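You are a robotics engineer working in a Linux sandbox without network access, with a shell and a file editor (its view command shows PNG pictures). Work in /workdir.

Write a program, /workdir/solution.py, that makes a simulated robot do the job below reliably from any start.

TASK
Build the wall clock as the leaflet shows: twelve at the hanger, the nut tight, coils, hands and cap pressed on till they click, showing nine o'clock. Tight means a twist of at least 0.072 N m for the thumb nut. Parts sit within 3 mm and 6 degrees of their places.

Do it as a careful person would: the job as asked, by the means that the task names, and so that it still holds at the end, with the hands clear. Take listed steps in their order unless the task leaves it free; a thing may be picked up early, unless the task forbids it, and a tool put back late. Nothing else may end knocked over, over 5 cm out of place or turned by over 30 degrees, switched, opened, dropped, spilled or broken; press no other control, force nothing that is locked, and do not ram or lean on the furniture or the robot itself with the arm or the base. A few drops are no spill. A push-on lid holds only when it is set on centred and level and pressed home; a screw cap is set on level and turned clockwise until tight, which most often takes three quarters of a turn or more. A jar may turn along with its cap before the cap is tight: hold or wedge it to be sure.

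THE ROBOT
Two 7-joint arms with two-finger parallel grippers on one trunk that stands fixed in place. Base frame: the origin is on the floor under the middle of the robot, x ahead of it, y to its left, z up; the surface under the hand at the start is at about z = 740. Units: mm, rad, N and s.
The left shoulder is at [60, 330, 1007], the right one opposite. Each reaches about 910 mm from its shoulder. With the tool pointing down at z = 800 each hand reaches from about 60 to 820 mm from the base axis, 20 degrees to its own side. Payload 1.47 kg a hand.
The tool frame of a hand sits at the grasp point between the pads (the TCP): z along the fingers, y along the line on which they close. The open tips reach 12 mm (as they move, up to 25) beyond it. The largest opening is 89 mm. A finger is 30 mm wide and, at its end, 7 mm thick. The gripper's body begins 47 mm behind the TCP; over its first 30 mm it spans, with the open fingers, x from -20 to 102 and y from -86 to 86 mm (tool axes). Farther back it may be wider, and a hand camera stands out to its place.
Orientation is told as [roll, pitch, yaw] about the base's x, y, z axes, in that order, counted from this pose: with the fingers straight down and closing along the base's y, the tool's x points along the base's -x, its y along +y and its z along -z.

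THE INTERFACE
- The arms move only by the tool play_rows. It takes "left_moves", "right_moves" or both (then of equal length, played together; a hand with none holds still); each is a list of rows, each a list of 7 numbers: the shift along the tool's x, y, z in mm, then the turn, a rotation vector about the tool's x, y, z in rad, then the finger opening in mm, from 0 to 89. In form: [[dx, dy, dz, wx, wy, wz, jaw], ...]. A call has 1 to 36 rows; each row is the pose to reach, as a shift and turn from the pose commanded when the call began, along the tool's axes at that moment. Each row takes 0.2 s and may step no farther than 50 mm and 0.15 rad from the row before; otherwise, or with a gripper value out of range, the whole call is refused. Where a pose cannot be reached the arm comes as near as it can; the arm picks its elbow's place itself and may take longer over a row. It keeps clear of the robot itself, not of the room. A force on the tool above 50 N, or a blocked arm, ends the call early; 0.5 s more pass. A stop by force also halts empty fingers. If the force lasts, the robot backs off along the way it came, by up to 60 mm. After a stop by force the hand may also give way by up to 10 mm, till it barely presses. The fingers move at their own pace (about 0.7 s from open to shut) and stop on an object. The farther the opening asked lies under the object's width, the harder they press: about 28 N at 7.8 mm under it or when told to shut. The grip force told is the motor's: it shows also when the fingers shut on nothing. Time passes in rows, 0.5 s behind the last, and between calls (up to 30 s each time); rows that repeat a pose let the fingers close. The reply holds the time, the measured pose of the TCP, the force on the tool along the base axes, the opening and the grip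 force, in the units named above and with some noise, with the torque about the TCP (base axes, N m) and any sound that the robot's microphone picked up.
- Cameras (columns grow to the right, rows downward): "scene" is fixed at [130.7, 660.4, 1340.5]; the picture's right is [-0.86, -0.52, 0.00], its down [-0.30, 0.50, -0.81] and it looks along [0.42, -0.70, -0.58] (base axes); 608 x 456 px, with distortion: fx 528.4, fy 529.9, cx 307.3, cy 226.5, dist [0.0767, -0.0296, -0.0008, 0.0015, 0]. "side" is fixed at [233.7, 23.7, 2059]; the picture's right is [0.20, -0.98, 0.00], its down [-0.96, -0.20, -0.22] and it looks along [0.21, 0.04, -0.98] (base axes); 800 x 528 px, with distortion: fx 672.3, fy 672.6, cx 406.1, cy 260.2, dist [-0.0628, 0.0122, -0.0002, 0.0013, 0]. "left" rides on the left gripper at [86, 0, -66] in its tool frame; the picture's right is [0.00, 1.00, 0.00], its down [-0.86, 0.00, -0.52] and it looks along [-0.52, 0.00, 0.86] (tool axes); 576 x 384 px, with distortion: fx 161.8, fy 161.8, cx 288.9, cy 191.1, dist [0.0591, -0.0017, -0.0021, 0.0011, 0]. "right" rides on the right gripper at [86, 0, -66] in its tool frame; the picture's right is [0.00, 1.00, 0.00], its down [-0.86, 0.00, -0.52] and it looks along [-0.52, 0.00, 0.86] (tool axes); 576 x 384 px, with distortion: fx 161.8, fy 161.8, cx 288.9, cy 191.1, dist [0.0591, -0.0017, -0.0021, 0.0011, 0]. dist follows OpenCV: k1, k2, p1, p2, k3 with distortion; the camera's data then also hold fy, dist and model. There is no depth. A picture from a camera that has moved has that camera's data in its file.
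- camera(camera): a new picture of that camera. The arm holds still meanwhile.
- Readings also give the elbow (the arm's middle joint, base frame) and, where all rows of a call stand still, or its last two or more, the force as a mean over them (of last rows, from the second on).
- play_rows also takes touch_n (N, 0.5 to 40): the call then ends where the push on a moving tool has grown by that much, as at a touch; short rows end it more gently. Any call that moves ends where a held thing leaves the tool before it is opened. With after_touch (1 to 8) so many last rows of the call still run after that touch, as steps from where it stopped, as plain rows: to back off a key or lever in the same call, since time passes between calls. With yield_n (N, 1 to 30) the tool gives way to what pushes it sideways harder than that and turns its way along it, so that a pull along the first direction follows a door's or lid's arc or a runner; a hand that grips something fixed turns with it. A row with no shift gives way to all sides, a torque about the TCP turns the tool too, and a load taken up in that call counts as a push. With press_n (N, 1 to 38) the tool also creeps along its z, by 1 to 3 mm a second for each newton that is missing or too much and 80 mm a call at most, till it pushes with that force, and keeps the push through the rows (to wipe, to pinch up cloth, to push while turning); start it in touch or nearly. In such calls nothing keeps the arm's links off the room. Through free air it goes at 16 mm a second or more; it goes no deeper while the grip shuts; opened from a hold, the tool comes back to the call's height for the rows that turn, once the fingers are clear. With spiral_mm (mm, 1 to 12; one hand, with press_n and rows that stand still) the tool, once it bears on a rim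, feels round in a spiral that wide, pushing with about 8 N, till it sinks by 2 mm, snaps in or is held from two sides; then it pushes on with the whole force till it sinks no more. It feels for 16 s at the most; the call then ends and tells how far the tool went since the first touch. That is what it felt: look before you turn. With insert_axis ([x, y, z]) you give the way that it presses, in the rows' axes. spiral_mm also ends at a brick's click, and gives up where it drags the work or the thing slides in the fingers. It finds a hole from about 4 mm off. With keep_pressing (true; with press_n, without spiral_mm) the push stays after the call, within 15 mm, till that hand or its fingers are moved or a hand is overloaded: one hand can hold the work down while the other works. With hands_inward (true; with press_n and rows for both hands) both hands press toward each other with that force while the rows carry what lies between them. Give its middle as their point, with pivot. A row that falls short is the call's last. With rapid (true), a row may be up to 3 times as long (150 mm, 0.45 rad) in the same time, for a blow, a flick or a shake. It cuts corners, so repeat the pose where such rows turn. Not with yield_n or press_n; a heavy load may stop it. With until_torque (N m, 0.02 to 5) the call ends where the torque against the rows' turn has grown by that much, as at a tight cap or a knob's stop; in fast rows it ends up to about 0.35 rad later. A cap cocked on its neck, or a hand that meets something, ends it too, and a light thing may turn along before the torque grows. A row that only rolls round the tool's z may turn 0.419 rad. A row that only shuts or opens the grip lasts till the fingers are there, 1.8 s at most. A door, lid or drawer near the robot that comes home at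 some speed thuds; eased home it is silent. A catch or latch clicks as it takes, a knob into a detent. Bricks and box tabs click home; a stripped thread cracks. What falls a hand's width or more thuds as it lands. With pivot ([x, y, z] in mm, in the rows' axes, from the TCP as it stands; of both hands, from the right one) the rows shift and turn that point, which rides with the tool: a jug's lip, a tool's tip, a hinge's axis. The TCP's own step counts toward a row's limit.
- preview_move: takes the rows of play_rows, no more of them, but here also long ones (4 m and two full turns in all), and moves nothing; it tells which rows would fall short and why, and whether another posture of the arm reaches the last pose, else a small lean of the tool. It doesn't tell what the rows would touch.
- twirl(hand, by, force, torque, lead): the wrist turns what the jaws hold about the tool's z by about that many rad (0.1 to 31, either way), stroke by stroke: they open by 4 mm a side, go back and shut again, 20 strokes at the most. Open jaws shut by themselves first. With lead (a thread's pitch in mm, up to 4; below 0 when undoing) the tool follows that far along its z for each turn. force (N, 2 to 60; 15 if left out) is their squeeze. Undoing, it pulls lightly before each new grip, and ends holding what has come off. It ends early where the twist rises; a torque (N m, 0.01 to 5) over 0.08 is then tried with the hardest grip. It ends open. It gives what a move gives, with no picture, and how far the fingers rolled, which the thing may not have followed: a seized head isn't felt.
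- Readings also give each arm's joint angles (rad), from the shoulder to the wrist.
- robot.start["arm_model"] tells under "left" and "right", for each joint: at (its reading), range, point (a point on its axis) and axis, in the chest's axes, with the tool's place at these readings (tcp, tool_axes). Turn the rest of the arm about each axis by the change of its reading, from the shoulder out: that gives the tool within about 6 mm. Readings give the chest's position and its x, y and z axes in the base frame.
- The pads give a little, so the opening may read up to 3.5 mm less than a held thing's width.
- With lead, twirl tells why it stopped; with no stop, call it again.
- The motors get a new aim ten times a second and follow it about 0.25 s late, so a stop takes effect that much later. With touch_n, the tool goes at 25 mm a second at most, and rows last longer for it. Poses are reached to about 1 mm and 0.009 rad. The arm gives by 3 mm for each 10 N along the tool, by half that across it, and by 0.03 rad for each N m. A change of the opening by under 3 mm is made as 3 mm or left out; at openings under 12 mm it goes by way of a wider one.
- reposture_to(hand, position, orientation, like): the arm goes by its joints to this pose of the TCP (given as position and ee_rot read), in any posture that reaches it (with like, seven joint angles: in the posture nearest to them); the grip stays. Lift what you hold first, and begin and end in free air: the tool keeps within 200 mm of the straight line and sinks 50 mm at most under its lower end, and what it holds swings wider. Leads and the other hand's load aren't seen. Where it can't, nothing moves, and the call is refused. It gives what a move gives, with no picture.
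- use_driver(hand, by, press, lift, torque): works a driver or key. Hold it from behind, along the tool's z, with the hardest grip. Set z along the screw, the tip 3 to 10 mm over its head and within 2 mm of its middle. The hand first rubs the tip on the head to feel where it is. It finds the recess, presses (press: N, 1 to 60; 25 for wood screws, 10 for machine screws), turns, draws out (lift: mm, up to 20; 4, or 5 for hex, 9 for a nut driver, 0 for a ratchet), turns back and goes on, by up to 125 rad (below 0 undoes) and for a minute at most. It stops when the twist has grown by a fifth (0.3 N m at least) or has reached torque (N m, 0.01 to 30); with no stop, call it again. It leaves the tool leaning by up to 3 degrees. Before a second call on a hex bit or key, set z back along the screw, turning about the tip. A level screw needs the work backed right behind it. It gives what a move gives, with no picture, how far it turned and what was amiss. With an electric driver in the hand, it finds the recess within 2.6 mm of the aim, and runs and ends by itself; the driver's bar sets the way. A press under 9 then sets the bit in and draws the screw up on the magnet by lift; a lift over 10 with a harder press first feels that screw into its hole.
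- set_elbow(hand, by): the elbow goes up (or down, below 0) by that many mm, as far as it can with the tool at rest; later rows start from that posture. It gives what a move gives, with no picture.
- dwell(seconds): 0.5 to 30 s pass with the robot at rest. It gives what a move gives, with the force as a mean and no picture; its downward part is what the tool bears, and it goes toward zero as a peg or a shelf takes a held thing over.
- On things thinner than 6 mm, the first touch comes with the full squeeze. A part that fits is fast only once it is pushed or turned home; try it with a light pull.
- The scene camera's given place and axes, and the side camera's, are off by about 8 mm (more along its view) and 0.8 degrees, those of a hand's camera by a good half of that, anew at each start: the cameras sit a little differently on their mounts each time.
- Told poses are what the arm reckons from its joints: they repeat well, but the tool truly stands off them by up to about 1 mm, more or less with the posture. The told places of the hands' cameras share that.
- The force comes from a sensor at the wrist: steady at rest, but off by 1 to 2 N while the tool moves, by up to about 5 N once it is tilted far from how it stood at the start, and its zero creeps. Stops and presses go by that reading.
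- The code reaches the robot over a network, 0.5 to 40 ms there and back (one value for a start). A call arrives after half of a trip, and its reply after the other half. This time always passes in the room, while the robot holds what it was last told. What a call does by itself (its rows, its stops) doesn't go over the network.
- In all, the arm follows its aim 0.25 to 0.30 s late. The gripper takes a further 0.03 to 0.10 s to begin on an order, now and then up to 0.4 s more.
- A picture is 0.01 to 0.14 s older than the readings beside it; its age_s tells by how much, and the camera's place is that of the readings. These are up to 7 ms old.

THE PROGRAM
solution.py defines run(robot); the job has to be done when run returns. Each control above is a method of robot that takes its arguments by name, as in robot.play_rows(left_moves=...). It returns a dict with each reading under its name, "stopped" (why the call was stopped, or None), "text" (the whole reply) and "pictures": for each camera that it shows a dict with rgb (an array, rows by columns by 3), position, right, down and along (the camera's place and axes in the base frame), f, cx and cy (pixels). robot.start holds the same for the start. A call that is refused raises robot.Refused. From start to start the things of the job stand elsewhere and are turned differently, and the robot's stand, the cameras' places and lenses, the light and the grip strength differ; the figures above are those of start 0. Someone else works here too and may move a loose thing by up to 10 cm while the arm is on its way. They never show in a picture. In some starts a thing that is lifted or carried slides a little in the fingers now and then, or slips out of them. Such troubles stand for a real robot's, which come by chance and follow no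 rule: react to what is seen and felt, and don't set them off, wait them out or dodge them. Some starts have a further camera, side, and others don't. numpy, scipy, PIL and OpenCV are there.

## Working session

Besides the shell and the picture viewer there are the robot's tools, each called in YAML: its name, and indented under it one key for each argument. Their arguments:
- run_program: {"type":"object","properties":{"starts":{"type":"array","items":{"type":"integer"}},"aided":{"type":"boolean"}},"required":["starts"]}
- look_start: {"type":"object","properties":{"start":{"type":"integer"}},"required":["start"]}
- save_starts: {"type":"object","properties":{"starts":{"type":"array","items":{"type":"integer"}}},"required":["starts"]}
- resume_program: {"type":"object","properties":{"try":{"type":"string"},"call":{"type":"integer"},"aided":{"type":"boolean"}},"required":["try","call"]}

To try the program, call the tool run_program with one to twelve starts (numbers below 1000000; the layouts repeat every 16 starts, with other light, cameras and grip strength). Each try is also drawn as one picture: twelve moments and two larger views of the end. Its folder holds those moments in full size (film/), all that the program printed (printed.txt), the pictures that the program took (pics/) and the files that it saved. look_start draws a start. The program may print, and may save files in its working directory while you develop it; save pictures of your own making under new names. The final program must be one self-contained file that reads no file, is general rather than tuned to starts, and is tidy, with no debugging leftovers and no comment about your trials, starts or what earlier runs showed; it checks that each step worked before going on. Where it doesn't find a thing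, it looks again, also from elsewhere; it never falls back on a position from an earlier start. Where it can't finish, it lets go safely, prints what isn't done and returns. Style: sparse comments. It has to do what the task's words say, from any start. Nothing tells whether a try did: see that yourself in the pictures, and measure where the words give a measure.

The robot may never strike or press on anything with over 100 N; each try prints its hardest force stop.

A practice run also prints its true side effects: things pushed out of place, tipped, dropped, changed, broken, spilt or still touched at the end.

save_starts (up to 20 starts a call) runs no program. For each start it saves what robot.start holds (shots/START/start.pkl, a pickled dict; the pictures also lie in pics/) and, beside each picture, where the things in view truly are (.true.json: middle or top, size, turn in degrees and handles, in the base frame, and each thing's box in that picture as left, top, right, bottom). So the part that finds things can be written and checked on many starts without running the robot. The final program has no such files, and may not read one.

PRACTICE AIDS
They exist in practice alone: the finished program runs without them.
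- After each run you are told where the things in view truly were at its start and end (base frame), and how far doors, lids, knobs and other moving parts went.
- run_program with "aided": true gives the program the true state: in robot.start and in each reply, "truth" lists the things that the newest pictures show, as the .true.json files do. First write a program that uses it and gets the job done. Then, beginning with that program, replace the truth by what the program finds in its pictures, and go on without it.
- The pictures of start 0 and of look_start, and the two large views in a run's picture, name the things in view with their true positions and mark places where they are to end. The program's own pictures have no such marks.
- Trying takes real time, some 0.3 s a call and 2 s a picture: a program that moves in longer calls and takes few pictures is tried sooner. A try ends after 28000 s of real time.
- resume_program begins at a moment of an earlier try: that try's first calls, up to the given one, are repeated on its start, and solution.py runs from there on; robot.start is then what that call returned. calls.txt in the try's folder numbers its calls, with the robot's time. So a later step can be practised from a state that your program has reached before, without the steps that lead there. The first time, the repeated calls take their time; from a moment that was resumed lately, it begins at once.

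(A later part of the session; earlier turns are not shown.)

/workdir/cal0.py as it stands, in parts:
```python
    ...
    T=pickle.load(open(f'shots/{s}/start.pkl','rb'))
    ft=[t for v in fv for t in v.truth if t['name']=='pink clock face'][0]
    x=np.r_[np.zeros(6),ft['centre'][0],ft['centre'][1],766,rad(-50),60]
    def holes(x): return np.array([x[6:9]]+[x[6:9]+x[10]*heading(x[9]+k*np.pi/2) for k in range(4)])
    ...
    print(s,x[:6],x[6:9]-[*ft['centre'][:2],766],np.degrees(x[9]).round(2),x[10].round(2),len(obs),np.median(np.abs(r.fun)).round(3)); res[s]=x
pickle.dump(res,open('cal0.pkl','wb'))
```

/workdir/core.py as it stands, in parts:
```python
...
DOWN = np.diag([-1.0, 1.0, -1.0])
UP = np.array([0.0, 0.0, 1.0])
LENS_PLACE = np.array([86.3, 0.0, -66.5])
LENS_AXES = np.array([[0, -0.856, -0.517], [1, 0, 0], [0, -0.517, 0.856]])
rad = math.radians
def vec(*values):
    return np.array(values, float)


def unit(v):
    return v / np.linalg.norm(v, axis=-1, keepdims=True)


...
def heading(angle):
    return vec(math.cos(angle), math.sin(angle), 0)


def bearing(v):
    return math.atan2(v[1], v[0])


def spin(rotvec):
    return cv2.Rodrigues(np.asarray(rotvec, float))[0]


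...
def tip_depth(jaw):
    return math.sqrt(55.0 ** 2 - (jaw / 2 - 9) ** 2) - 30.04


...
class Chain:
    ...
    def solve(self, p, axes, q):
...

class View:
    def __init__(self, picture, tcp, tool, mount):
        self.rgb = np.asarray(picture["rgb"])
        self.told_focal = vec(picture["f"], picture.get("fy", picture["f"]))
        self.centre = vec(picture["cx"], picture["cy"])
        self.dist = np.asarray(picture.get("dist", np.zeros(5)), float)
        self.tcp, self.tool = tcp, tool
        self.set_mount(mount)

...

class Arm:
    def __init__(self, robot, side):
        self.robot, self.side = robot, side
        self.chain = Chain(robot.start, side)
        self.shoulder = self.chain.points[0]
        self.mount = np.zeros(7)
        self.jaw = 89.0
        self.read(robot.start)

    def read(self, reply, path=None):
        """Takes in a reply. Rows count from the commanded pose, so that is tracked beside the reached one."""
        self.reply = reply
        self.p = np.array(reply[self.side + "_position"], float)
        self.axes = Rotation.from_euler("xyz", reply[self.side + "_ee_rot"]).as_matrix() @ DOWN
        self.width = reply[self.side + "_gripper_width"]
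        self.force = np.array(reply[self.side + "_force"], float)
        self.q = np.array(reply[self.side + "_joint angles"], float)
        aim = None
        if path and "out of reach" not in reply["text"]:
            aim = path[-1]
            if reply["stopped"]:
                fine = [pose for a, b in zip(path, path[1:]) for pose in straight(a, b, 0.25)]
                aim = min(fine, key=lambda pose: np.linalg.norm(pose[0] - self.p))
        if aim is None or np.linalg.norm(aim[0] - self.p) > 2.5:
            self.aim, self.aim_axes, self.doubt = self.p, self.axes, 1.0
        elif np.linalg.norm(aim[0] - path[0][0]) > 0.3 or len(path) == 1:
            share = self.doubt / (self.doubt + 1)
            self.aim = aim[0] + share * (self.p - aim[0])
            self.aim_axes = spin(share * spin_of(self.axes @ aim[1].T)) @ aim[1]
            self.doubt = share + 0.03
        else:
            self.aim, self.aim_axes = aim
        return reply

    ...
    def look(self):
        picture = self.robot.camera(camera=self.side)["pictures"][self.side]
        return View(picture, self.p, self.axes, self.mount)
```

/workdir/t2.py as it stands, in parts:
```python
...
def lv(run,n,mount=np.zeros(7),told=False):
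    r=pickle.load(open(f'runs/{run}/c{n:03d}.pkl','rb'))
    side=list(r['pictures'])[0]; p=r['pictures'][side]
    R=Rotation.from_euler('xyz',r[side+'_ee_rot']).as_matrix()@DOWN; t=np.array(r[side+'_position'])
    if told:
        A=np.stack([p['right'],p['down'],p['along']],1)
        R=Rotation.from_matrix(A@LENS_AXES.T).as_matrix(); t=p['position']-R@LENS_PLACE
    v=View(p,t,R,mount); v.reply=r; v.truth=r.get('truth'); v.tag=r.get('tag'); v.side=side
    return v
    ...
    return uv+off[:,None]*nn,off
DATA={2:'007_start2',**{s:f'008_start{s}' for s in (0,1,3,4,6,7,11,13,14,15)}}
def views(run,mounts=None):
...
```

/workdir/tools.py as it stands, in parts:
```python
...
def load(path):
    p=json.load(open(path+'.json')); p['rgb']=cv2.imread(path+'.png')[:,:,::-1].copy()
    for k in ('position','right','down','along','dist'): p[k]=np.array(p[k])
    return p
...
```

View /workdir/v/a.png

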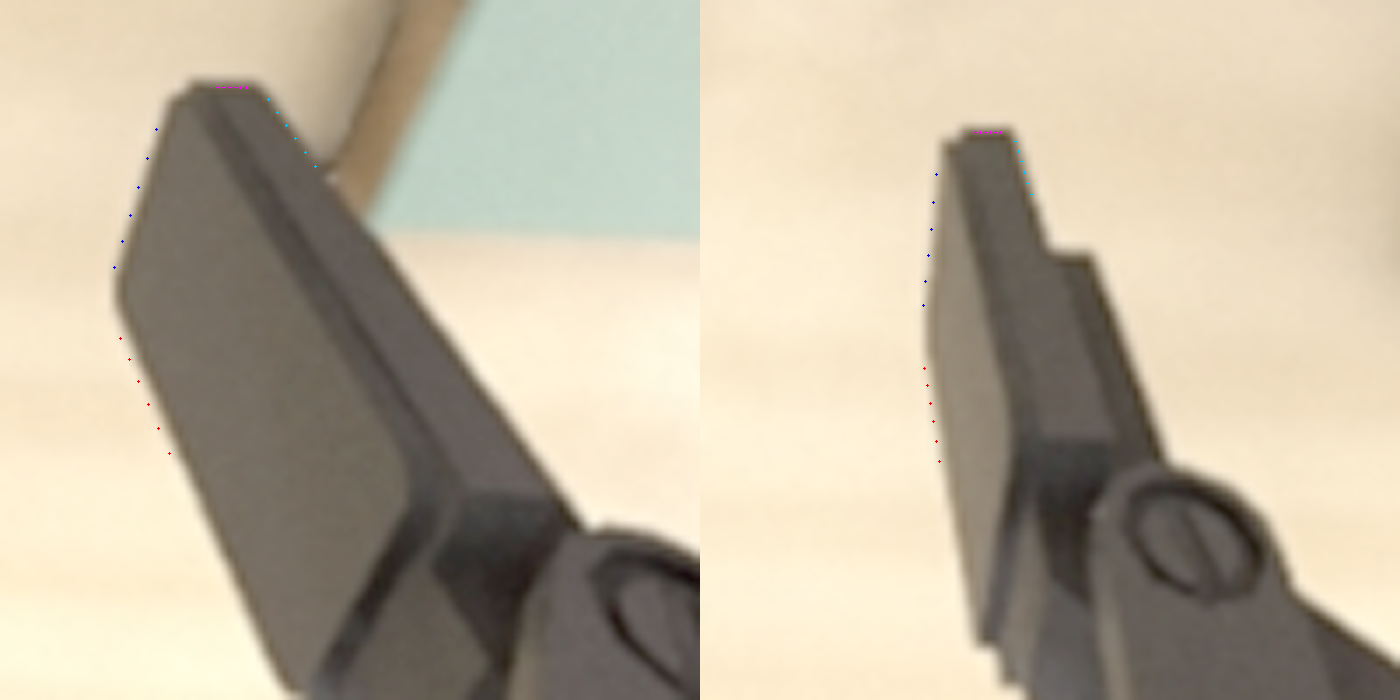

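```bash
cd /workdir && python3 - <<'EOF'
s=open('core.py').read()
a=s.index('class Arm:')
head,arm=s[:a],s[a:]
v=head.index('class View:')
open('p1_base.py','w').write(head[:v])
open('p4_arm.py','w').write(arm.replace("return View(picture, self.p, self.axes, self.mount)","return View(picture, self.p, self.axes, self.width, self.mount)"))
EOF
cat > p2_shapes.py <<'EOF'
def line(a, b, gap=1.5):
    a, b = np.array(a, float), np.array(b, float)
    count = max(2, round(np.linalg.norm(b - a) / gap))
    shares = (np.arange(count)[:, None] + 0.5) / count
    return np.c_[a + shares * (b - a), np.tile(unit(b - a), (count, 1))]


def circle(centre, radius, axis=UP, gap=1.5):
    angles = np.linspace(0, 2 * math.pi, int(np.clip(2 * math.pi * radius / gap, 10, 120)), endpoint=False)[:, None]
    first = unit(np.cross(axis, vec(0.31, 0.89, 0.13)))
    outward = np.cos(angles) * first + np.sin(angles) * np.cross(axis, first)
    return np.c_[centre + radius * outward, np.cross(axis, outward)]


class Tube:
    """Solids give their distance to points, and the edges seen from an eye as rows of point and tangent."""

    def __init__(self, radius, low, high, hole=0.0, at=(0.0, 0.0)):
        self.radius, self.low, self.high, self.hole, self.at = radius, low, high, hole, vec(*at, 0)
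        self.rims = np.vstack([circle(self.at + z * UP, r) for z in (low, high) for r in (radius, hole) if r])

    def distance(self, p):
        r = np.hypot(p[..., 0] - self.at[0], p[..., 1] - self.at[1])
        across = np.maximum(r - self.radius, self.hole - r) if self.hole else r - self.radius
        return np.maximum(across, np.maximum(self.low - p[..., 2], p[..., 2] - self.high))

    def edges(self, eye):
        towards = eye - self.at
        swing = math.acos(min(1, self.radius / max(1e-6, math.hypot(*towards[:2]))))
        feet = [self.at + self.radius * heading(bearing(towards) + side * swing) for side in (-1, 1) if swing]
        return np.vstack([self.rims] + [line(foot + self.low * UP, foot + self.high * UP) for foot in feet])


class Box:
    def __init__(self, xs, ys, zs, gap=3.0):
        self.low, self.high = np.array([xs, ys, zs], float).T
        corners = [vec(x, y, z) for x in xs for y in ys for z in zs]
        self.lines = np.vstack([line(a, b, gap) for a in corners for b in corners if (b > a).sum() == 1 and (b >= a).all()])

    def distance(self, p):
        return np.maximum(self.low - p, p - self.high).max(-1)

    def edges(self, eye):
        return self.lines


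class Ball:
    def __init__(self, radius, z, cut=None):
        self.radius, self.centre = radius, z * UP
        self.cut = z - radius if cut is None else cut

    def distance(self, p):
        return np.maximum(np.linalg.norm(p - self.centre, axis=-1) - self.radius, self.cut - p[..., 2])

    def edges(self, eye):
        outline = circle(self.centre, self.radius, unit(eye - self.centre), 1.0)
        outline = outline[outline[:, 2] > self.cut]
        flat = self.radius ** 2 - (self.centre[2] - self.cut) ** 2
        return np.vstack([outline, circle(self.cut * UP, math.sqrt(flat), gap=1.0)]) if flat > 0.1 else outline


class Marks:
    def __init__(self, *rows):
        self.rows = np.vstack(rows)

    def distance(self, p):
        return np.full(p.shape[:-1], 999.0)

    def edges(self, eye):
        return self.rows


class Body:
    def __init__(self, kind, p, axes=np.eye(3), solids=None):
        self.kind, self.p, self.axes = kind, np.array(p, float), axes
        self.solids = solids or SOLIDS[kind]
        self.score = 0.0

    def world(self, local):
        return self.p + local @ self.axes.T

    def distance(self, points):
        local = (points - self.p) @ self.axes
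        return np.min([solid.distance(local) for solid in self.solids], 0)

    def edges(self, eye):
        rows = np.vstack([solid.edges((eye - self.p) @ self.axes) for solid in self.solids])
        points, tangents = self.world(rows[:, :3]), rows[:, 3:] @ self.axes.T
        seen = ~self.hides(points, eye)
        return points[seen], tangents[seen]

    def hides(self, points, eye):
        steps = vec(0.6, 1.4, 2.5, 4, 6.5, 10, 14, 19, 25, 33, 42)[:, None, None]
        return self.distance(points + steps * unit(eye - points)).min(0) < -0.12


PINS = [60 * heading(k * math.pi / 2) for k in range(4)]
SOLIDS = {
    "face": [Tube(80, 0, 4), Tube(79, 4, 13, 72)],
    "dial": [Marks(circle(4 * UP, 4.2, gap=1.0), *[circle(pin + 4 * UP, 3.5, gap=1.0) for pin in PINS])],
}


EOF
cat > p3_view.py <<'EOF'
def sample(image, pixels):
    flat = np.asarray(pixels, np.float32).reshape(-1, 2)
    padded = np.vstack([flat, np.zeros((-len(flat) % 512, 2), np.float32)]).reshape(-1, 512, 2)
    values = cv2.remap(image, padded, None, cv2.INTER_LINEAR, borderMode=cv2.BORDER_REPLICATE)
    return values.reshape(-1, *image.shape[2:])[:len(flat)].reshape(np.shape(pixels)[:-1] + image.shape[2:])


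class View:
    def __init__(self, picture, tcp, tool, jaw, mount):
        self.rgb = np.asarray(picture["rgb"])[..., :3].astype(np.float32)
        self.focal = vec(picture["f"], picture.get("fy", picture["f"]))
        self.centre = vec(picture["cx"], picture["cy"])
        self.dist = np.asarray(picture.get("dist", np.zeros(5)), float)
        self.tcp, self.tool, self.jaw = tcp, tool, jaw
        self.tensor = None
        self.set_mount(mount)

    def set_mount(self, mount):
        self.place = self.tcp + self.tool @ (LENS_PLACE + mount[:3])
        self.axes = self.tool @ spin(mount[3:6]) @ LENS_AXES

    def project(self, points):
        local = (points - self.place) @ self.axes
        depth = np.maximum(local[..., 2], 1e-3)
        x, y = np.clip(local[..., 0] / depth, -3, 3), np.clip(local[..., 1] / depth, -3, 3)
        k1, k2, p1, p2, k3 = self.dist
        r2 = np.minimum(x * x + y * y, 9.0)
        gain = 1 + r2 * (k1 + r2 * (k2 + r2 * k3))
        u = x * gain + 2 * p1 * x * y + p2 * (r2 + 2 * x * x)
        v = y * gain + p1 * (r2 + 2 * y * y) + 2 * p2 * x * y
        return np.stack([u, v], -1) * self.focal + self.centre

    def rays(self, pixels):
        flat = (np.asarray(pixels, float).reshape(-1, 1, 2) - self.centre) / self.focal
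        flat = cv2.undistortPointsIter(flat, np.eye(3), self.dist, None, None, (3, 30, 1e-7)).reshape(-1, 2)
        return unit(np.c_[flat, np.ones(len(flat))] @ self.axes.T).reshape(np.shape(pixels)[:-1] + (3,))

    def inside(self, points):
        pixels = self.project(points)
        return ((pixels > 4) & (pixels < vec(*self.rgb.shape[1::-1]) - 5)).all(-1)

    def colours(self, points):
        return sample(self.rgb, self.project(points))

    def edge_offsets(self, points, tangents, reach):
        """For each model edge point: the way across the edge, how far along it the picture's edge lies
        (mm), the pixels per mm, and how clear that edge is (0 to 1)."""
        if self.tensor is None:
            fine = cv2.GaussianBlur(cv2.resize(self.rgb, None, fx=2, fy=2, interpolation=cv2.INTER_CUBIC), (0, 0), 1.1)
            light = cv2.GaussianBlur(fine.mean(2), (0, 0), 6) + 20
            mix = np.float32([[0.33, 0.33, 0.33], [CH, 0, -CH], [-CH / 2, CH, -CH / 2]])
            gx, gy = cv2.Sobel(cv2.transform(fine, mix), -1, 1, 0) / 4, cv2.Sobel(cv2.transform(fine, mix), -1, 0, 1) / 4
            self.tensor = np.dstack([(gx * gx - gy * gy).sum(2), 2 * (gx * gy).sum(2)]) / light[..., None] ** 2
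        across = unit(np.cross(points - self.place, tangents))
        pixels = self.project(points)
        along = unit(self.project(points + 0.3 * tangents) - pixels + 1e-9)
        normal = np.stack([along[:, 1], -along[:, 0]], -1)
        scale = ((self.project(points + 0.3 * across) - pixels) * normal).sum(-1) / 0.3
        steps = np.arange(-math.ceil(reach * 3) - 1, math.ceil(reach * 3) + 2) / 2
        tensor = sample(self.tensor, 2 * (pixels[:, None] + steps[:, None] * normal[:, None]) + 0.5)
        twice = np.stack([normal[:, 0] ** 2 - normal[:, 1] ** 2, 2 * normal[:, 0] * normal[:, 1]], -1)
        energy = np.sqrt(np.maximum((tensor * twice[:, None]).sum(-1), 0))
        before, middle, after = energy[:, :-2], energy[:, 1:-1], energy[:, 2:]
        peak = (middle > before) & (middle >= after)
        places = steps[1:-1] + 0.25 * (after - before) / np.maximum(2 * middle - before - after, 1e-9) * peak
        clear = peak * middle ** 2 / (middle ** 2 + E0 ** 2)
        best = np.arange(len(points)), (clear * middle ** 0.3 * np.exp(-0.5 * (places / reach) ** 2)).argmax(1)
        return across * np.sign(scale)[:, None], places[best] / np.abs(scale), np.abs(scale), clear[best]


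CH, E0 = 0.8, 0.04
EOF
cat > t3.py <<'EOF'
import pickle, glob, re, sys, os, time
os.chdir('/workdir')
for _f in sorted(glob.glob('p[1-9]_*.py')): exec(compile(open(_f).read(),_f,'exec'))
np.set_printoptions(precision=2,suppress=True,linewidth=170)
DATA={2:'007_start2',**{s:f'008_start{s}' for s in (0,1,3,4,6,7,11,13,14,15)}}
def lv(run,n,mounts=None):
    r=pickle.load(open(f'runs/{run}/c{n:03d}.pkl','rb'))
    side=list(r['pictures'])[0]; p=r['pictures'][side]
    if side not in('left','right'): return None
    R=Rotation.from_euler('xyz',r[side+'_ee_rot']).as_matrix()@DOWN; t=np.array(r[side+'_position'])
    v=View(p,t,R,r[side+'_gripper_width'],mounts[side] if mounts else np.zeros(6)); v.truth=r.get('truth'); v.tag=r.get('tag'); v.side=side; v.n=n
    return v
def views(run,mounts=None,tag=None):
    out=[]
    for l in open(f'runs/{run}/log.txt'):
        w=l.split()
        if w[1]=='camera' and w[2] in('left','right') and (tag is None or tag in l): out.append(lv(run,int(w[0]),mounts))
    return out
def group(vs):
    g={}
    for v in vs:
        if isinstance(v.tag,tuple): g.setdefault((v.tag[0],tuple(v.tag[1])),[]).append(v)
    return g
def montage(ims, cols, path='v/a.png'):
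    h=max(i.shape[0] for i in ims); w=max(i.shape[1] for i in ims); rows=(len(ims)+cols-1)//cols
    o=np.zeros((rows*h,cols*w,3),np.uint8)
    for k,i in enumerate(ims): o[(k//cols)*h:(k//cols)*h+i.shape[0],(k%cols)*w:(k%cols)*w+i.shape[1]]=np.clip(i,0,255)
    cv2.imwrite(path,o[:,:,::-1])
def zoom(v,c,half,S,pts=(),gamma=1.0,text=None):
    u0,v0=np.clip(np.round(v.project(np.array(c,float))).astype(int),0,[576,384])-half
    pad=cv2.copyMakeBorder(v.rgb,200,200,200,200,0)
    im=np.clip(cv2.resize(pad[v0+200:v0+200+2*half,u0+200:u0+200+2*half],None,fx=S,fy=S,interpolation=cv2.INTER_CUBIC),0,255)
    im=(255*(im/255.)**gamma).astype(np.uint8)
    cols=[(255,0,0),(0,0,255),(255,0,255),(0,200,255),(255,255,0),(0,255,0)]
    for k,P in enumerate(pts):
        for uv in (v.project(np.array(P,float).reshape(-1,3))-[u0,v0]+0.5)*S-0.5: cv2.circle(im,tuple(np.round(uv).astype(int)),1,cols[k%6],-1)
    if text: cv2.putText(im,str(text),(2,11),0,0.4,(255,255,0),1)
    return im
def elev(v,c,z0,z1,half,S,gamma=1.0):
    d=v.place-np.array([c[0],c[1],0]); d[2]=0; d=unit(d); e=np.cross(UP,d)
    a,b=np.meshgrid(np.arange(-half,half,1/S),np.arange(z1,z0,-1/S))
    uv=v.project(vec(c[0],c[1],0)+a[...,None]*e+b[...,None]*UP).astype(np.float32)
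    im=(255*(np.clip(cv2.remap(v.rgb,uv[...,0],uv[...,1],cv2.INTER_CUBIC),0,255)/255)**gamma).astype(np.uint8)
    for z in range(z0,z1):
        if z%2==0:
            for y in range(-half+half%2,half,2): cv2.circle(im,(int((y+half)*S),int((z1-z)*S)),2 if (z%10==0 or y==0) else 1,(255,0,0) if z%10==0 else (0,0,255),-1)
    return im
EOF
cat > cal1.py <<'EOF'
exec(open('/workdir/t3.py').read())
c0=pickle.load(open('cal0.pkl','rb'))
SEG=[((-15,0,-20),(-15,0,-7),(1,0,0)),((-10,0,-1.5),(9,0,-1.5),(0,0,1)),((16,3,-3.5),(16,5.5,-3.5),(0,0,1)),((16,6.7,-5),(16,6.7,-13),(0,1,0))]
D={}
for s,run in DATA.items():
    D[s]=dict(face=views(run,tag='face'),fing=[v for v in views(run,tag='fingers') if v.side=='left'])
    x=c0[s]; D[s]['m']=np.r_[x[:3],LENS_AXES@x[3:6]/100]; D[s]['f']=Body('dial',x[6:9]-4*UP,spin(UP*x[9]))
    for v in D[s]['face']+D[s]['fing']: v.edge_offsets(vec(0,0,0)[None],UP[None],1); v.tensor=v.tensor.astype(np.float16)
g=np.zeros(8+3)  # per segment: offset along given dir, offset in y (closing); hole radii, ring radius
S=list(D); N=10*len(S)+len(g)
for it,reach in enumerate((2,1.5,1,1,0.8)):
    A=[];b=[];W=[];K=[]
    for i,s in enumerate(S):
        d=D[s]
        for v in d['face']+d['fing']:
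            v.set_mount(d['m']); t16=v.tensor; v.tensor=t16.astype(np.float32)
            def add(P,T,ex,w,kind):
                m,off,sc,cl=v.edge_offsets(P,T,reach)
                J=np.zeros((len(P),N)); J[:,10*i:10*i+3]=-m@v.tool; J[:,10*i+3:10*i+6]=-np.cross(P-v.place,m)@v.tool
                ex(J,m); A.append(J*sc[:,None]); b.append(off*sc); W.append(w*cl/(1+(off*sc/reach*2)**2)); K.extend([kind]*len(P))
            if v.tag=='face':
                f=d['f']
                for k,h in enumerate([vec(0,0,0)]+PINS):
                    c=f.world(h*(1+g[10]/60)+4*UP); uv=v.project(c)
                    if not(20<uv[0]<556 and 20<uv[1]<215): continue
                    r=circle(c,(3.5+g[8]) if k else 4.2+g[9],gap=1.0); P=r[:,:3]
                    def ex(J,m):
                        J[:,10*i+6:10*i+9]=m; J[:,10*i+9]=np.cross(P-f.p,m)[:,2]; J[:,N-3+(k==0)]=(m*unit(P-c)).sum(1)
                        if k: J[:,N-1]=m@unit(c-f.world(4*UP))
                    add(P,r[:,3:],ex,0.3,'hole')
            else:
                for sg in (1,-1):
                    for k,(a,e,dr) in enumerate(SEG):
                        r=line(a,e,1.0); fl=vec(1,sg,1); dr=vec(*dr)
                        P=v.tcp+((r[:,:3]+[0,v.jaw/2+g[4+k],tip_depth(v.jaw)]+g[k]*dr)*fl)@v.tool.T
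                        def ex(J,m): J[:,N-11+k]=m@v.tool@(dr*fl); J[:,N-7+k]=m@v.tool@vec(0,sg,0)
                        add(P,(r[:,3:]*fl)@v.tool.T,ex,1,'f%d'%k)
            v.tensor=t16
    A=np.vstack(A);b=np.concatenate(b);W=np.concatenate(W);K=np.array(K)
    H=A.T@(A*W[:,None]); r=A.T@(W*b)
    for i,s in enumerate(S):
        H[10*i+8,10*i+8]+=0.3; r[10*i+8]+=0.3*(762-D[s]['f'].p[2])
    for k in range(11): H[N-11+k,N-11+k]+=0.3; r[N-11+k]-=0.3*g[k]
    x=np.linalg.solve(H,r); g+=x[N-11:]
    for i,s in enumerate(S):
        d=D[s]; d['m']=d['m']+x[10*i:10*i+6]; d['f'].p+=x[10*i+6:10*i+9]; d['f'].axes=spin(UP*x[10*i+9])@d['f'].axes
    res=b-A@x
    print(it,g,{k:(round(np.median(np.abs(res[K==k])),2)) for k in sorted(set(K))})
for s in S:
    d=D[s]; t=[t for v in d['face'] for t in v.truth if t['name']=='pink clock face'][0]
    print(s,d['m']*[1,1,1,100,100,100],d['f'].p-[*t['centre'][:2],762],round(math.degrees(bearing(d['f'].axes[:,0])),2))
pickle.dump({s:D[s]['m'] for s in S},open('cal1.pkl','wb'))
EOF
time python3 cal1.py
```

```text
0 [ 0.55  0.43  0.94  0.06  0.28  0.28 -0.    0.06 -0.12 -0.13  0.07] {np.str_('f0'): np.float64(0.08), np.str_('f1'): np.float64(0.08), np.str_('f2'): np.float64(0.13), np.str_('f3'): np.float64(0.11), np.str_('hole'): np.float64(0.2)}
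1 [ 0.58  0.44  0.99  0.06  0.28  0.3   0.    0.06 -0.14 -0.14  0.07] {np.str_('f0'): np.float64(0.08), np.str_('f1'): np.float64(0.08), np.str_('f2'): np.float64(0.08), np.str_('f3'): np.float64(0.11), np.str_('hole'): np.float64(0.2)}
2 [ 0.58  0.4   0.96  0.06  0.28  0.3   0.    0.06 -0.15 -0.15  0.07] {np.str_('f0'): np.float64(0.07), np.str_('f1'): np.float64(0.07), np.str_('f2'): np.float64(0.08), np.str_('f3'): np.float64(0.11), np.str_('hole'): np.float64(0.19)}
3 [ 0.58  0.38  0.93  0.06  0.28  0.3  -0.    0.06 -0.16 -0.15  0.06] {np.str_('f0'): np.float64(0.07), np.str_('f1'): np.float64(0.07), np.str_('f2'): np.float64(0.09), np.str_('f3'): np.float64(0.11), np.str_('hole'): np.float64(0.19)}
4 [ 0.58  0.35  0.91  0.06  0.27  0.3   0.    0.06 -0.16 -0.15  0.06] {np.str_('f0'): np.float64(0.07), np.str_('f1'): np.float64(0.07), np.str_('f2'): np.float64(0.09), np.str_('f3'): np.float64(0.11), np.str_('hole'): np.float64(0.19)}
2 [ 6.29  2.16 -1.2   0.26 -0.08 -0.89] [ 0.06 -0.12 -0.18] -49.99
0 [-5.13 -0.17  7.42 -0.42  0.04  0.24] [ 0.03  0.27 -0.29] -49.96
1 [ 0.59  0.18 -5.63  0.28  0.73 -0.36] [ 0.34  1.07 -0.08] -49.97
3 [-4.71  0.62 -0.56 -0.28  1.06 -0.12] [ 0.04  0.22 -0.09] -50.01
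4 [-1.31 -3.57 -3.44 -0.01  0.16 -0.44] [-0.04  0.31 -0.5 ] -49.95
6 [3.84 1.21 2.4  0.01 0.34 0.02] [ 0.11 -0.03 -0.16] -50.06
7 [-2.74 -0.2   5.12  0.51 -0.16 -0.08] [-0.21  0.47 -0.02] -49.94
11 [ 5.78  0.88 -5.92  0.26 -0.07 -0.6 ] [0.12 0.84 0.65] -49.88
13 [-2.76  0.45 -4.44  0.05 -0.12 -0.22] [ 0.58 -0.4   0.56] -49.86
14 [-2.69  4.17  8.3   0.37 -0.33  0.12] [-0.38 -0.45 -1.21] -49.95
15 [ 2.13 -2.08 -5.96 -0.59 -0.31 -0.12] [-0.12  0.52 -0.14] -49.91
real	0m25.181s
user	0m24.638s
sys	0m1.408s
```

```bash
cd /workdir && python3 - <<'EOF'
s=open('p3_view.py').read()
s=s.replace('''        self.tensor = None
        self.set_mount(mount)
''','''        self.set_mount(mount)
        self.tensor = None
''')
s=s.replace('''        self.axes = self.tool @ spin(mount[3:6]) @ LENS_AXES
''','''        self.axes = self.tool @ spin(mount[3:6]) @ LENS_AXES
        self.open = np.zeros(self.rgb.shape[:2], np.uint8)
        self.open[4:-4, 4:-4] = 1
        for hull in finger_hulls(self.jaw):
            pixels = cv2.convexHull(np.int32(self.project(self.tcp + hull @ self.tool.T) * 16))
            cv2.fillConvexPoly(self.open, pixels, 0, shift=4)
''')
s=s.replace('''    def inside(self, points):
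        pixels = self.project(points)
        return ((pixels > 4) & (pixels < vec(*self.rgb.shape[1::-1]) - 5)).all(-1)
''','''    def sees(self, points):
        """Whether points are in the picture and not behind a finger."""
        return sample(self.open, self.project(points)) > 0
''')
s=s.replace('''class View:''','''def finger_hulls(jaw):
    half, tip = jaw / 2, tip_depth(jaw)
    blocks = [[(half - 0.6, tip), (half + 8, tip), (half - 0.6, tip - 40), (half + 8, tip - 40)],
              [(half + 7, tip - 12), (half + 15, tip - 14), (half + 3, tip - 42), (half + 18, tip - 42)],
              [(half + 1, tip - 32), (half + 24, tip - 32), (half + 40, tip - 60), (62, -70), (9, -70)]]
    return [vec(*[(x, side * y, z) for y, z in block for x in (-width, width)])
            for side in (1, -1) for block, width in zip(blocks, (16.5, 16.5, 21))]


class View:''')
s+='''FINGER_EDGES = np.vstack([line((-14.4, 0.27, -20), (-14.4, 0.27, -7), 1), line((-10, 0.3, -1.15), (9, 0.3, -1.15), 1),
                          line((16, 3, -2.6), (16, 5.5, -2.6), 1), line((16, 6.8, -5), (16, 6.8, -13), 1)])


def edge_terms(view, points, tangents, reach):
    """Least-squares terms in pixels: the move of a point across its edge, the miss, and a weight."""
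    across, offset, scale, clear = view.edge_offsets(points, tangents, reach)
    return across * scale[:, None], offset * scale, clear / (1 + (2 * offset * scale / reach) ** 2)


def seen_edges(body, view, others=()):
    points, tangents = body.edges(view.place)
    keep = view.sees(points)
    for other in others:
        keep &= ~other.hides(points, view.place)
    return points[keep], tangents[keep]


def fit(body, views, reaches=(3, 2, 1.2, 0.8), freedom=np.eye(6), others=()):
    """Draws the body's edges onto those in the pictures; freedom's rows are the allowed shifts and turns."""
    centre = MIDDLES.get(body.kind, np.zeros(3))
    for reach in reaches:
        middle = body.world(centre)
        normal, push, agree, count = np.diag([1, 1, 1, 60, 60, 60]) * 0.5 / reach, np.zeros(6), 0.0, 1e-9
        for view in views:
            points, tangents = seen_edges(body, view, others)
            if len(points) > 3:
                across, miss, weight = edge_terms(view, points, tangents, reach)
                jac = np.c_[across, np.cross(points - middle, across)]
                normal, push = normal + jac.T @ (jac * weight[:, None]), push + jac.T @ (weight * miss)
                agree, count = agree + weight.sum(), count + len(points)
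        step = freedom.T @ np.linalg.solve(freedom @ normal @ freedom.T, freedom @ push)
        body.axes = spin(step[3:]) @ body.axes
        body.p = middle + step[:3] - body.axes @ centre
        body.score = agree / count
    return body


def finger_points(view):
    rows = np.vstack([(FINGER_EDGES + vec(0, view.jaw / 2, tip_depth(view.jaw), 0, 0, 0)) * vec(1, side, 1, 1, side, 1)
                      for side in (1, -1)])
    return view.tcp + rows[:, :3] @ view.tool.T, rows[:, 3:] @ view.tool.T


def calibrate(mount, finger_views, dial=None, dial_views=()):
    """The camera's shift and turn on its mount, from the fingers' outlines and the dial's holes."""
    stiff = np.r_[[0.04] * 3, [1.2e4] * 3, 0, 0, 0.5, 0] + 1e-6
    for reach in ((8, 6, 4) if dial is None else ()) + (2.5, 2, 1.5, 1, 0.8):
        normal = np.diag(stiff)
        push = -stiff * np.r_[mount, 0, 0, dial.p[2] - FACE_LEVEL if dial else 0, 0]
        for view in [*finger_views, *dial_views]:
            view.set_mount(mount)
            on_dial = view in dial_views
            points, tangents = seen_edges(dial, view) if on_dial else finger_points(view)
            if len(points):
                across, miss, weight = edge_terms(view, points, tangents, reach)
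                moved = np.c_[across, np.cross(points - dial.p, across)[:, 2]] if on_dial else np.zeros((len(miss), 4))
                jac = np.c_[-across @ view.tool, -np.cross(points - view.place, across) @ view.tool, moved]
                weight = weight * (0.3 if on_dial else 1.0)
                normal, push = normal + jac.T @ (jac * weight[:, None]), push + jac.T @ (weight * miss)
        step = np.linalg.solve(normal, push)
        mount = mount + step[:6]
        if dial:
            dial.p, dial.axes = dial.p + step[6:9], spin(step[9] * UP) @ dial.axes
    return mount


FACE_LEVEL = 762.0
MIDDLES = {}
'''
open('p3_view.py','w').write(s)
s=open('p2_shapes.py').read()
s=s.replace("circle(4 * UP, 4.2, gap=1.0), *[circle(pin + 4 * UP, 3.5, gap=1.0)","circle(4 * UP, 4.05, gap=1.0), *[circle(pin + 4 * UP, 3.35, gap=1.0)")
open('p2_shapes.py','w').write(s)
EOF
cat > cal2.py <<'EOF'
exec(open('/workdir/t3.py').read())
c1=pickle.load(open('cal1.pkl','rb')); out={}
k=vec(1,1,1,100,100,100)
for s,run in DATA.items():
    fv=views(run,tag='fingers'); m={sd:calibrate(np.zeros(6),[v for v in fv if v.side==sd]) for sd in('left','right')}
    dv=views(run,tag='face'); t=[t for v in dv for t in v.truth if t['name']=='pink clock face'][0]
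    d=Body('dial',[*t['centre'][:2],762],spin(UP*rad(-50)))
    m2=calibrate(m['left'],[v for v in fv if v.side=='left'],d,dv)
    print(s,(m['left']-c1[s])*k,(m2-c1[s])*k,m['right']*k); m['left']=m2; out[s]=m
pickle.dump(out,open('mounts.pkl','wb'))
ims=[]
for v in fv[2:]:
    im=v.rgb.copy(); im[cv2.morphologyEx(v.open,cv2.MORPH_GRADIENT,np.ones((2,2)))>0]=(255,0,0); ims.append(im)
montage(ims,2)
EOF
python3 cal2.py
```

```text
2 [-0.16  0.01 -0.18 -0.05  0.16  0.06] [-0.27  0.03 -0.2  -0.    0.24  0.03] [-1.24  1.79  1.44 -0.14  0.11  0.64]
0 [-0.07 -0.07 -0.1  -0.05  0.11 -0.03] [-0.04  0.01 -0.04  0.    0.02  0.  ] [ 2.62  0.85  3.5   0.46  0.17 -0.15]
1 [ 0.52 -0.31  0.65 -0.17 -0.76 -0.15] [ 0.08 -0.    0.05 -0.01 -0.08  0.01] [-2.15 -2.02  6.75  0.35  0.03 -0.14]
3 [ 0.55 -0.16  0.73 -0.06 -0.85 -0.12] [ 0.05 -0.01  0.01 -0.   -0.05 -0.02] [ 1.79  0.67 -8.27  0.25 -0.26  0.05]
4 [ 0.1   0.32  0.1   0.14 -0.12  0.21] [-0.04  0.08 -0.04  0.05  0.02  0.04] [ 0.23 -1.3   5.21 -0.17  0.23 -0.22]
6 [ 0.14 -0.22  0.15 -0.04 -0.21 -0.19] [-0.18  0.16 -0.12  0.1   0.16  0.08] [-3.69 -0.61  9.76  0.62  0.24 -0.05]
7 [ 0.02 -0.09 -0.08 -0.02  0.02 -0.08] [-0.17 -0.08 -0.1  -0.06  0.14 -0.03] [-1.63 -1.05  3.21 -0.02 -0.11 -0.26]
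11 [-0.03 -0.05  0.08 -0.01 -0.04 -0.04] [ 0.02  0.01  0.02  0.   -0.04  0.01] [-4.77 -0.07  6.57 -0.48  0.1   0.58]
13 [ 0.01  0.22  0.07  0.07 -0.05  0.17] [-0.14 -0.03 -0.06 -0.02  0.11 -0.01] [ 2.94 -1.54 -9.39 -0.57 -0.29  0.3 ]
14 [-0.3  -0.24 -0.44 -0.15  0.5  -0.12] [-0.12  0.01 -0.08  0.    0.1   0.02] [ 0.24 -2.28 11.94  0.46  0.35 -0.36]
15 [-0.17  0.44 -0.21  0.23  0.21  0.23] [-0.13  0.12 -0.05  0.07  0.08  0.06] [ 2.84  1.6   0.02 -0.19 -0.11 -0.45]
```

View /workdir/v/a.png

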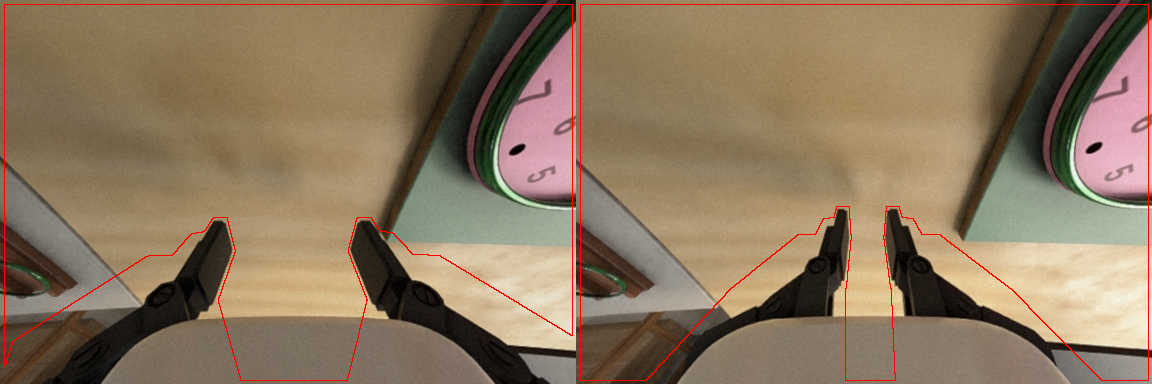

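```bash
cd /workdir && python3 - <<'EOF'
s=open('p3_view.py').read()
a=s.index("    blocks = [[(half"); b=s.index("class View:")
s=s[:a]+'''    blocks = [(16.5, [(half - 0.5, tip), (half + 7.5, tip), (half - 0.5, tip - 40), (half + 7.5, tip - 40)]),
              (13, [(half + 7, tip - 12), (half + 13, tip - 14), (half + 3, tip - 42), (half + 15, tip - 42)]),
              (18, [(half + 2, tip - 36), (half + 16, tip - 34), (half + 24, tip - 58), (64, -70), (9, -70)]),
              (28, [(0, -46), (50, -46), (0, -70), (50, -70)])]
    return [vec(*[(x, side * y, z) for y, z in corners for x in (-width, width)])
            for side in (1, -1) for width, corners in blocks]


'''+s[b:]
open('p3_view.py','w').write(s)
s=open('p2_shapes.py').read()
s=s.replace('''    "dial":''','''    "coil": [Tube(10.7, 0, 9, 3.0), Ball(4.5, 12)],
    "nut": [Tube(10.8, 0, 8, 4.2)],
    "cap": [Ball(6.5, 4.5, 0), Marks(circle(0 * UP, 1.7, gap=1.0))],
    "hour": [Tube(7, 0, 7, 2.8), Box((6, 27), (-2.5, 2.5), (5, 7), 2)],
    "minute": [Tube(6, 0, 7, 1.8), Box((5, 41), (-2, 2), (5, 7), 2)],
    "movement": [Box((-36, 20), (-28, 28), (0, 16)), Tube(4, 16, 29), Tube(2.5, 29, 37), Tube(1.5, 37, 49)],
    "dial":''')
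open('p2_shapes.py','w').write(s)
EOF
cat >> t3.py <<'EOF'
MOUNTS=pickle.load(open('mounts.pkl','rb'))
KIND={'hour coil':'coil','thumb nut':'nut','pearl cap':'cap','hour hand':'hour','minute hand':'minute','clock movement':'movement'}
def true_body(t):
    k=KIND[t['name']]; yaw=rad(t['yaw'])+{'hour':math.pi,'minute':math.pi/2,'movement':math.pi/2}.get(k,0)
    off={'hour':12.5,'minute':20,'movement':-8}.get(k,0)
    return Body(k,vec(*t['centre'][:2],t['foot_top_z'][0])-off*heading(yaw),spin(UP*yaw))
def truth_of(vs,name,c):
    ts=[t for v in vs for t in v.truth if t['name']==name]
    return min(ts,key=lambda t:np.linalg.norm(np.array(t['centre'])-c)) if ts else None
def ortho(v,b,z,xs,ys,S,gamma=0.7):
    x,y=np.meshgrid(np.arange(xs[0],xs[1],1/S),np.arange(ys[1],ys[0],-1/S))
    uv=v.project(b.world(np.stack([x,y,z+0*x],-1))).astype(np.float32)
    im=(255*(np.clip(cv2.remap(v.rgb,uv[...,0],uv[...,1],cv2.INTER_CUBIC),0,255)/255)**gamma).astype(np.uint8)
    for xx in range(xs[0],xs[1],2):
        for yy in range(ys[0],ys[1],2): cv2.circle(im,(int((xx-xs[0])*S),int((ys[1]-yy)*S)),1 if xx%10==0 or yy==0 else 0,(255,0,0),-1)
    return im
EOF
cat > s1.py <<'EOF'
exec(open('/workdir/t3.py').read())
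ims=[]
for s in (4,):
    for (name,c),vs in group(views(DATA[s],MOUNTS[s],"('")).items():
        t=truth_of(vs,name,c)
        if t['tilt']>5 or (name=='hour coil' and len(ims)>3): continue
        b=true_body(t); p0=b.p.copy(); fit(b,vs,freedom=np.eye(6)[[0,1,2,5]]); print(name,b.p-p0,b.score)
        for v in vs: ims.append(zoom(v,b.world(vec(*{'hour':(10,0,4),'minute':(17,0,4),'movement':(-4,0,20)}.get(b.kind,(0,0,7)))),*{'movement':(77,3),'minute':(58,4),'hour':(46,5)}.get(b.kind,(33,7)),[seen_edges(b,v)[0]],gamma=0.7))
montage(ims[:3]+ims[6:],3)
EOF
python3 s1.py
```

```text
hour coil [ 0.03 -0.05 -0.74] 0.34349670454315534
hour coil [-0.11  0.22 -0.23] 0.33422925846853474
thumb nut [ 0.11  0.19 -0.51] 0.5365972419963182
hour hand [-0.3  -0.42 -0.68] 0.4277608099287456
clock movement [ 0.15  0.4  -0.96] 0.35407590049387566
minute hand [-1.15 -0.25 -1.36] 0.34877044768767246
```

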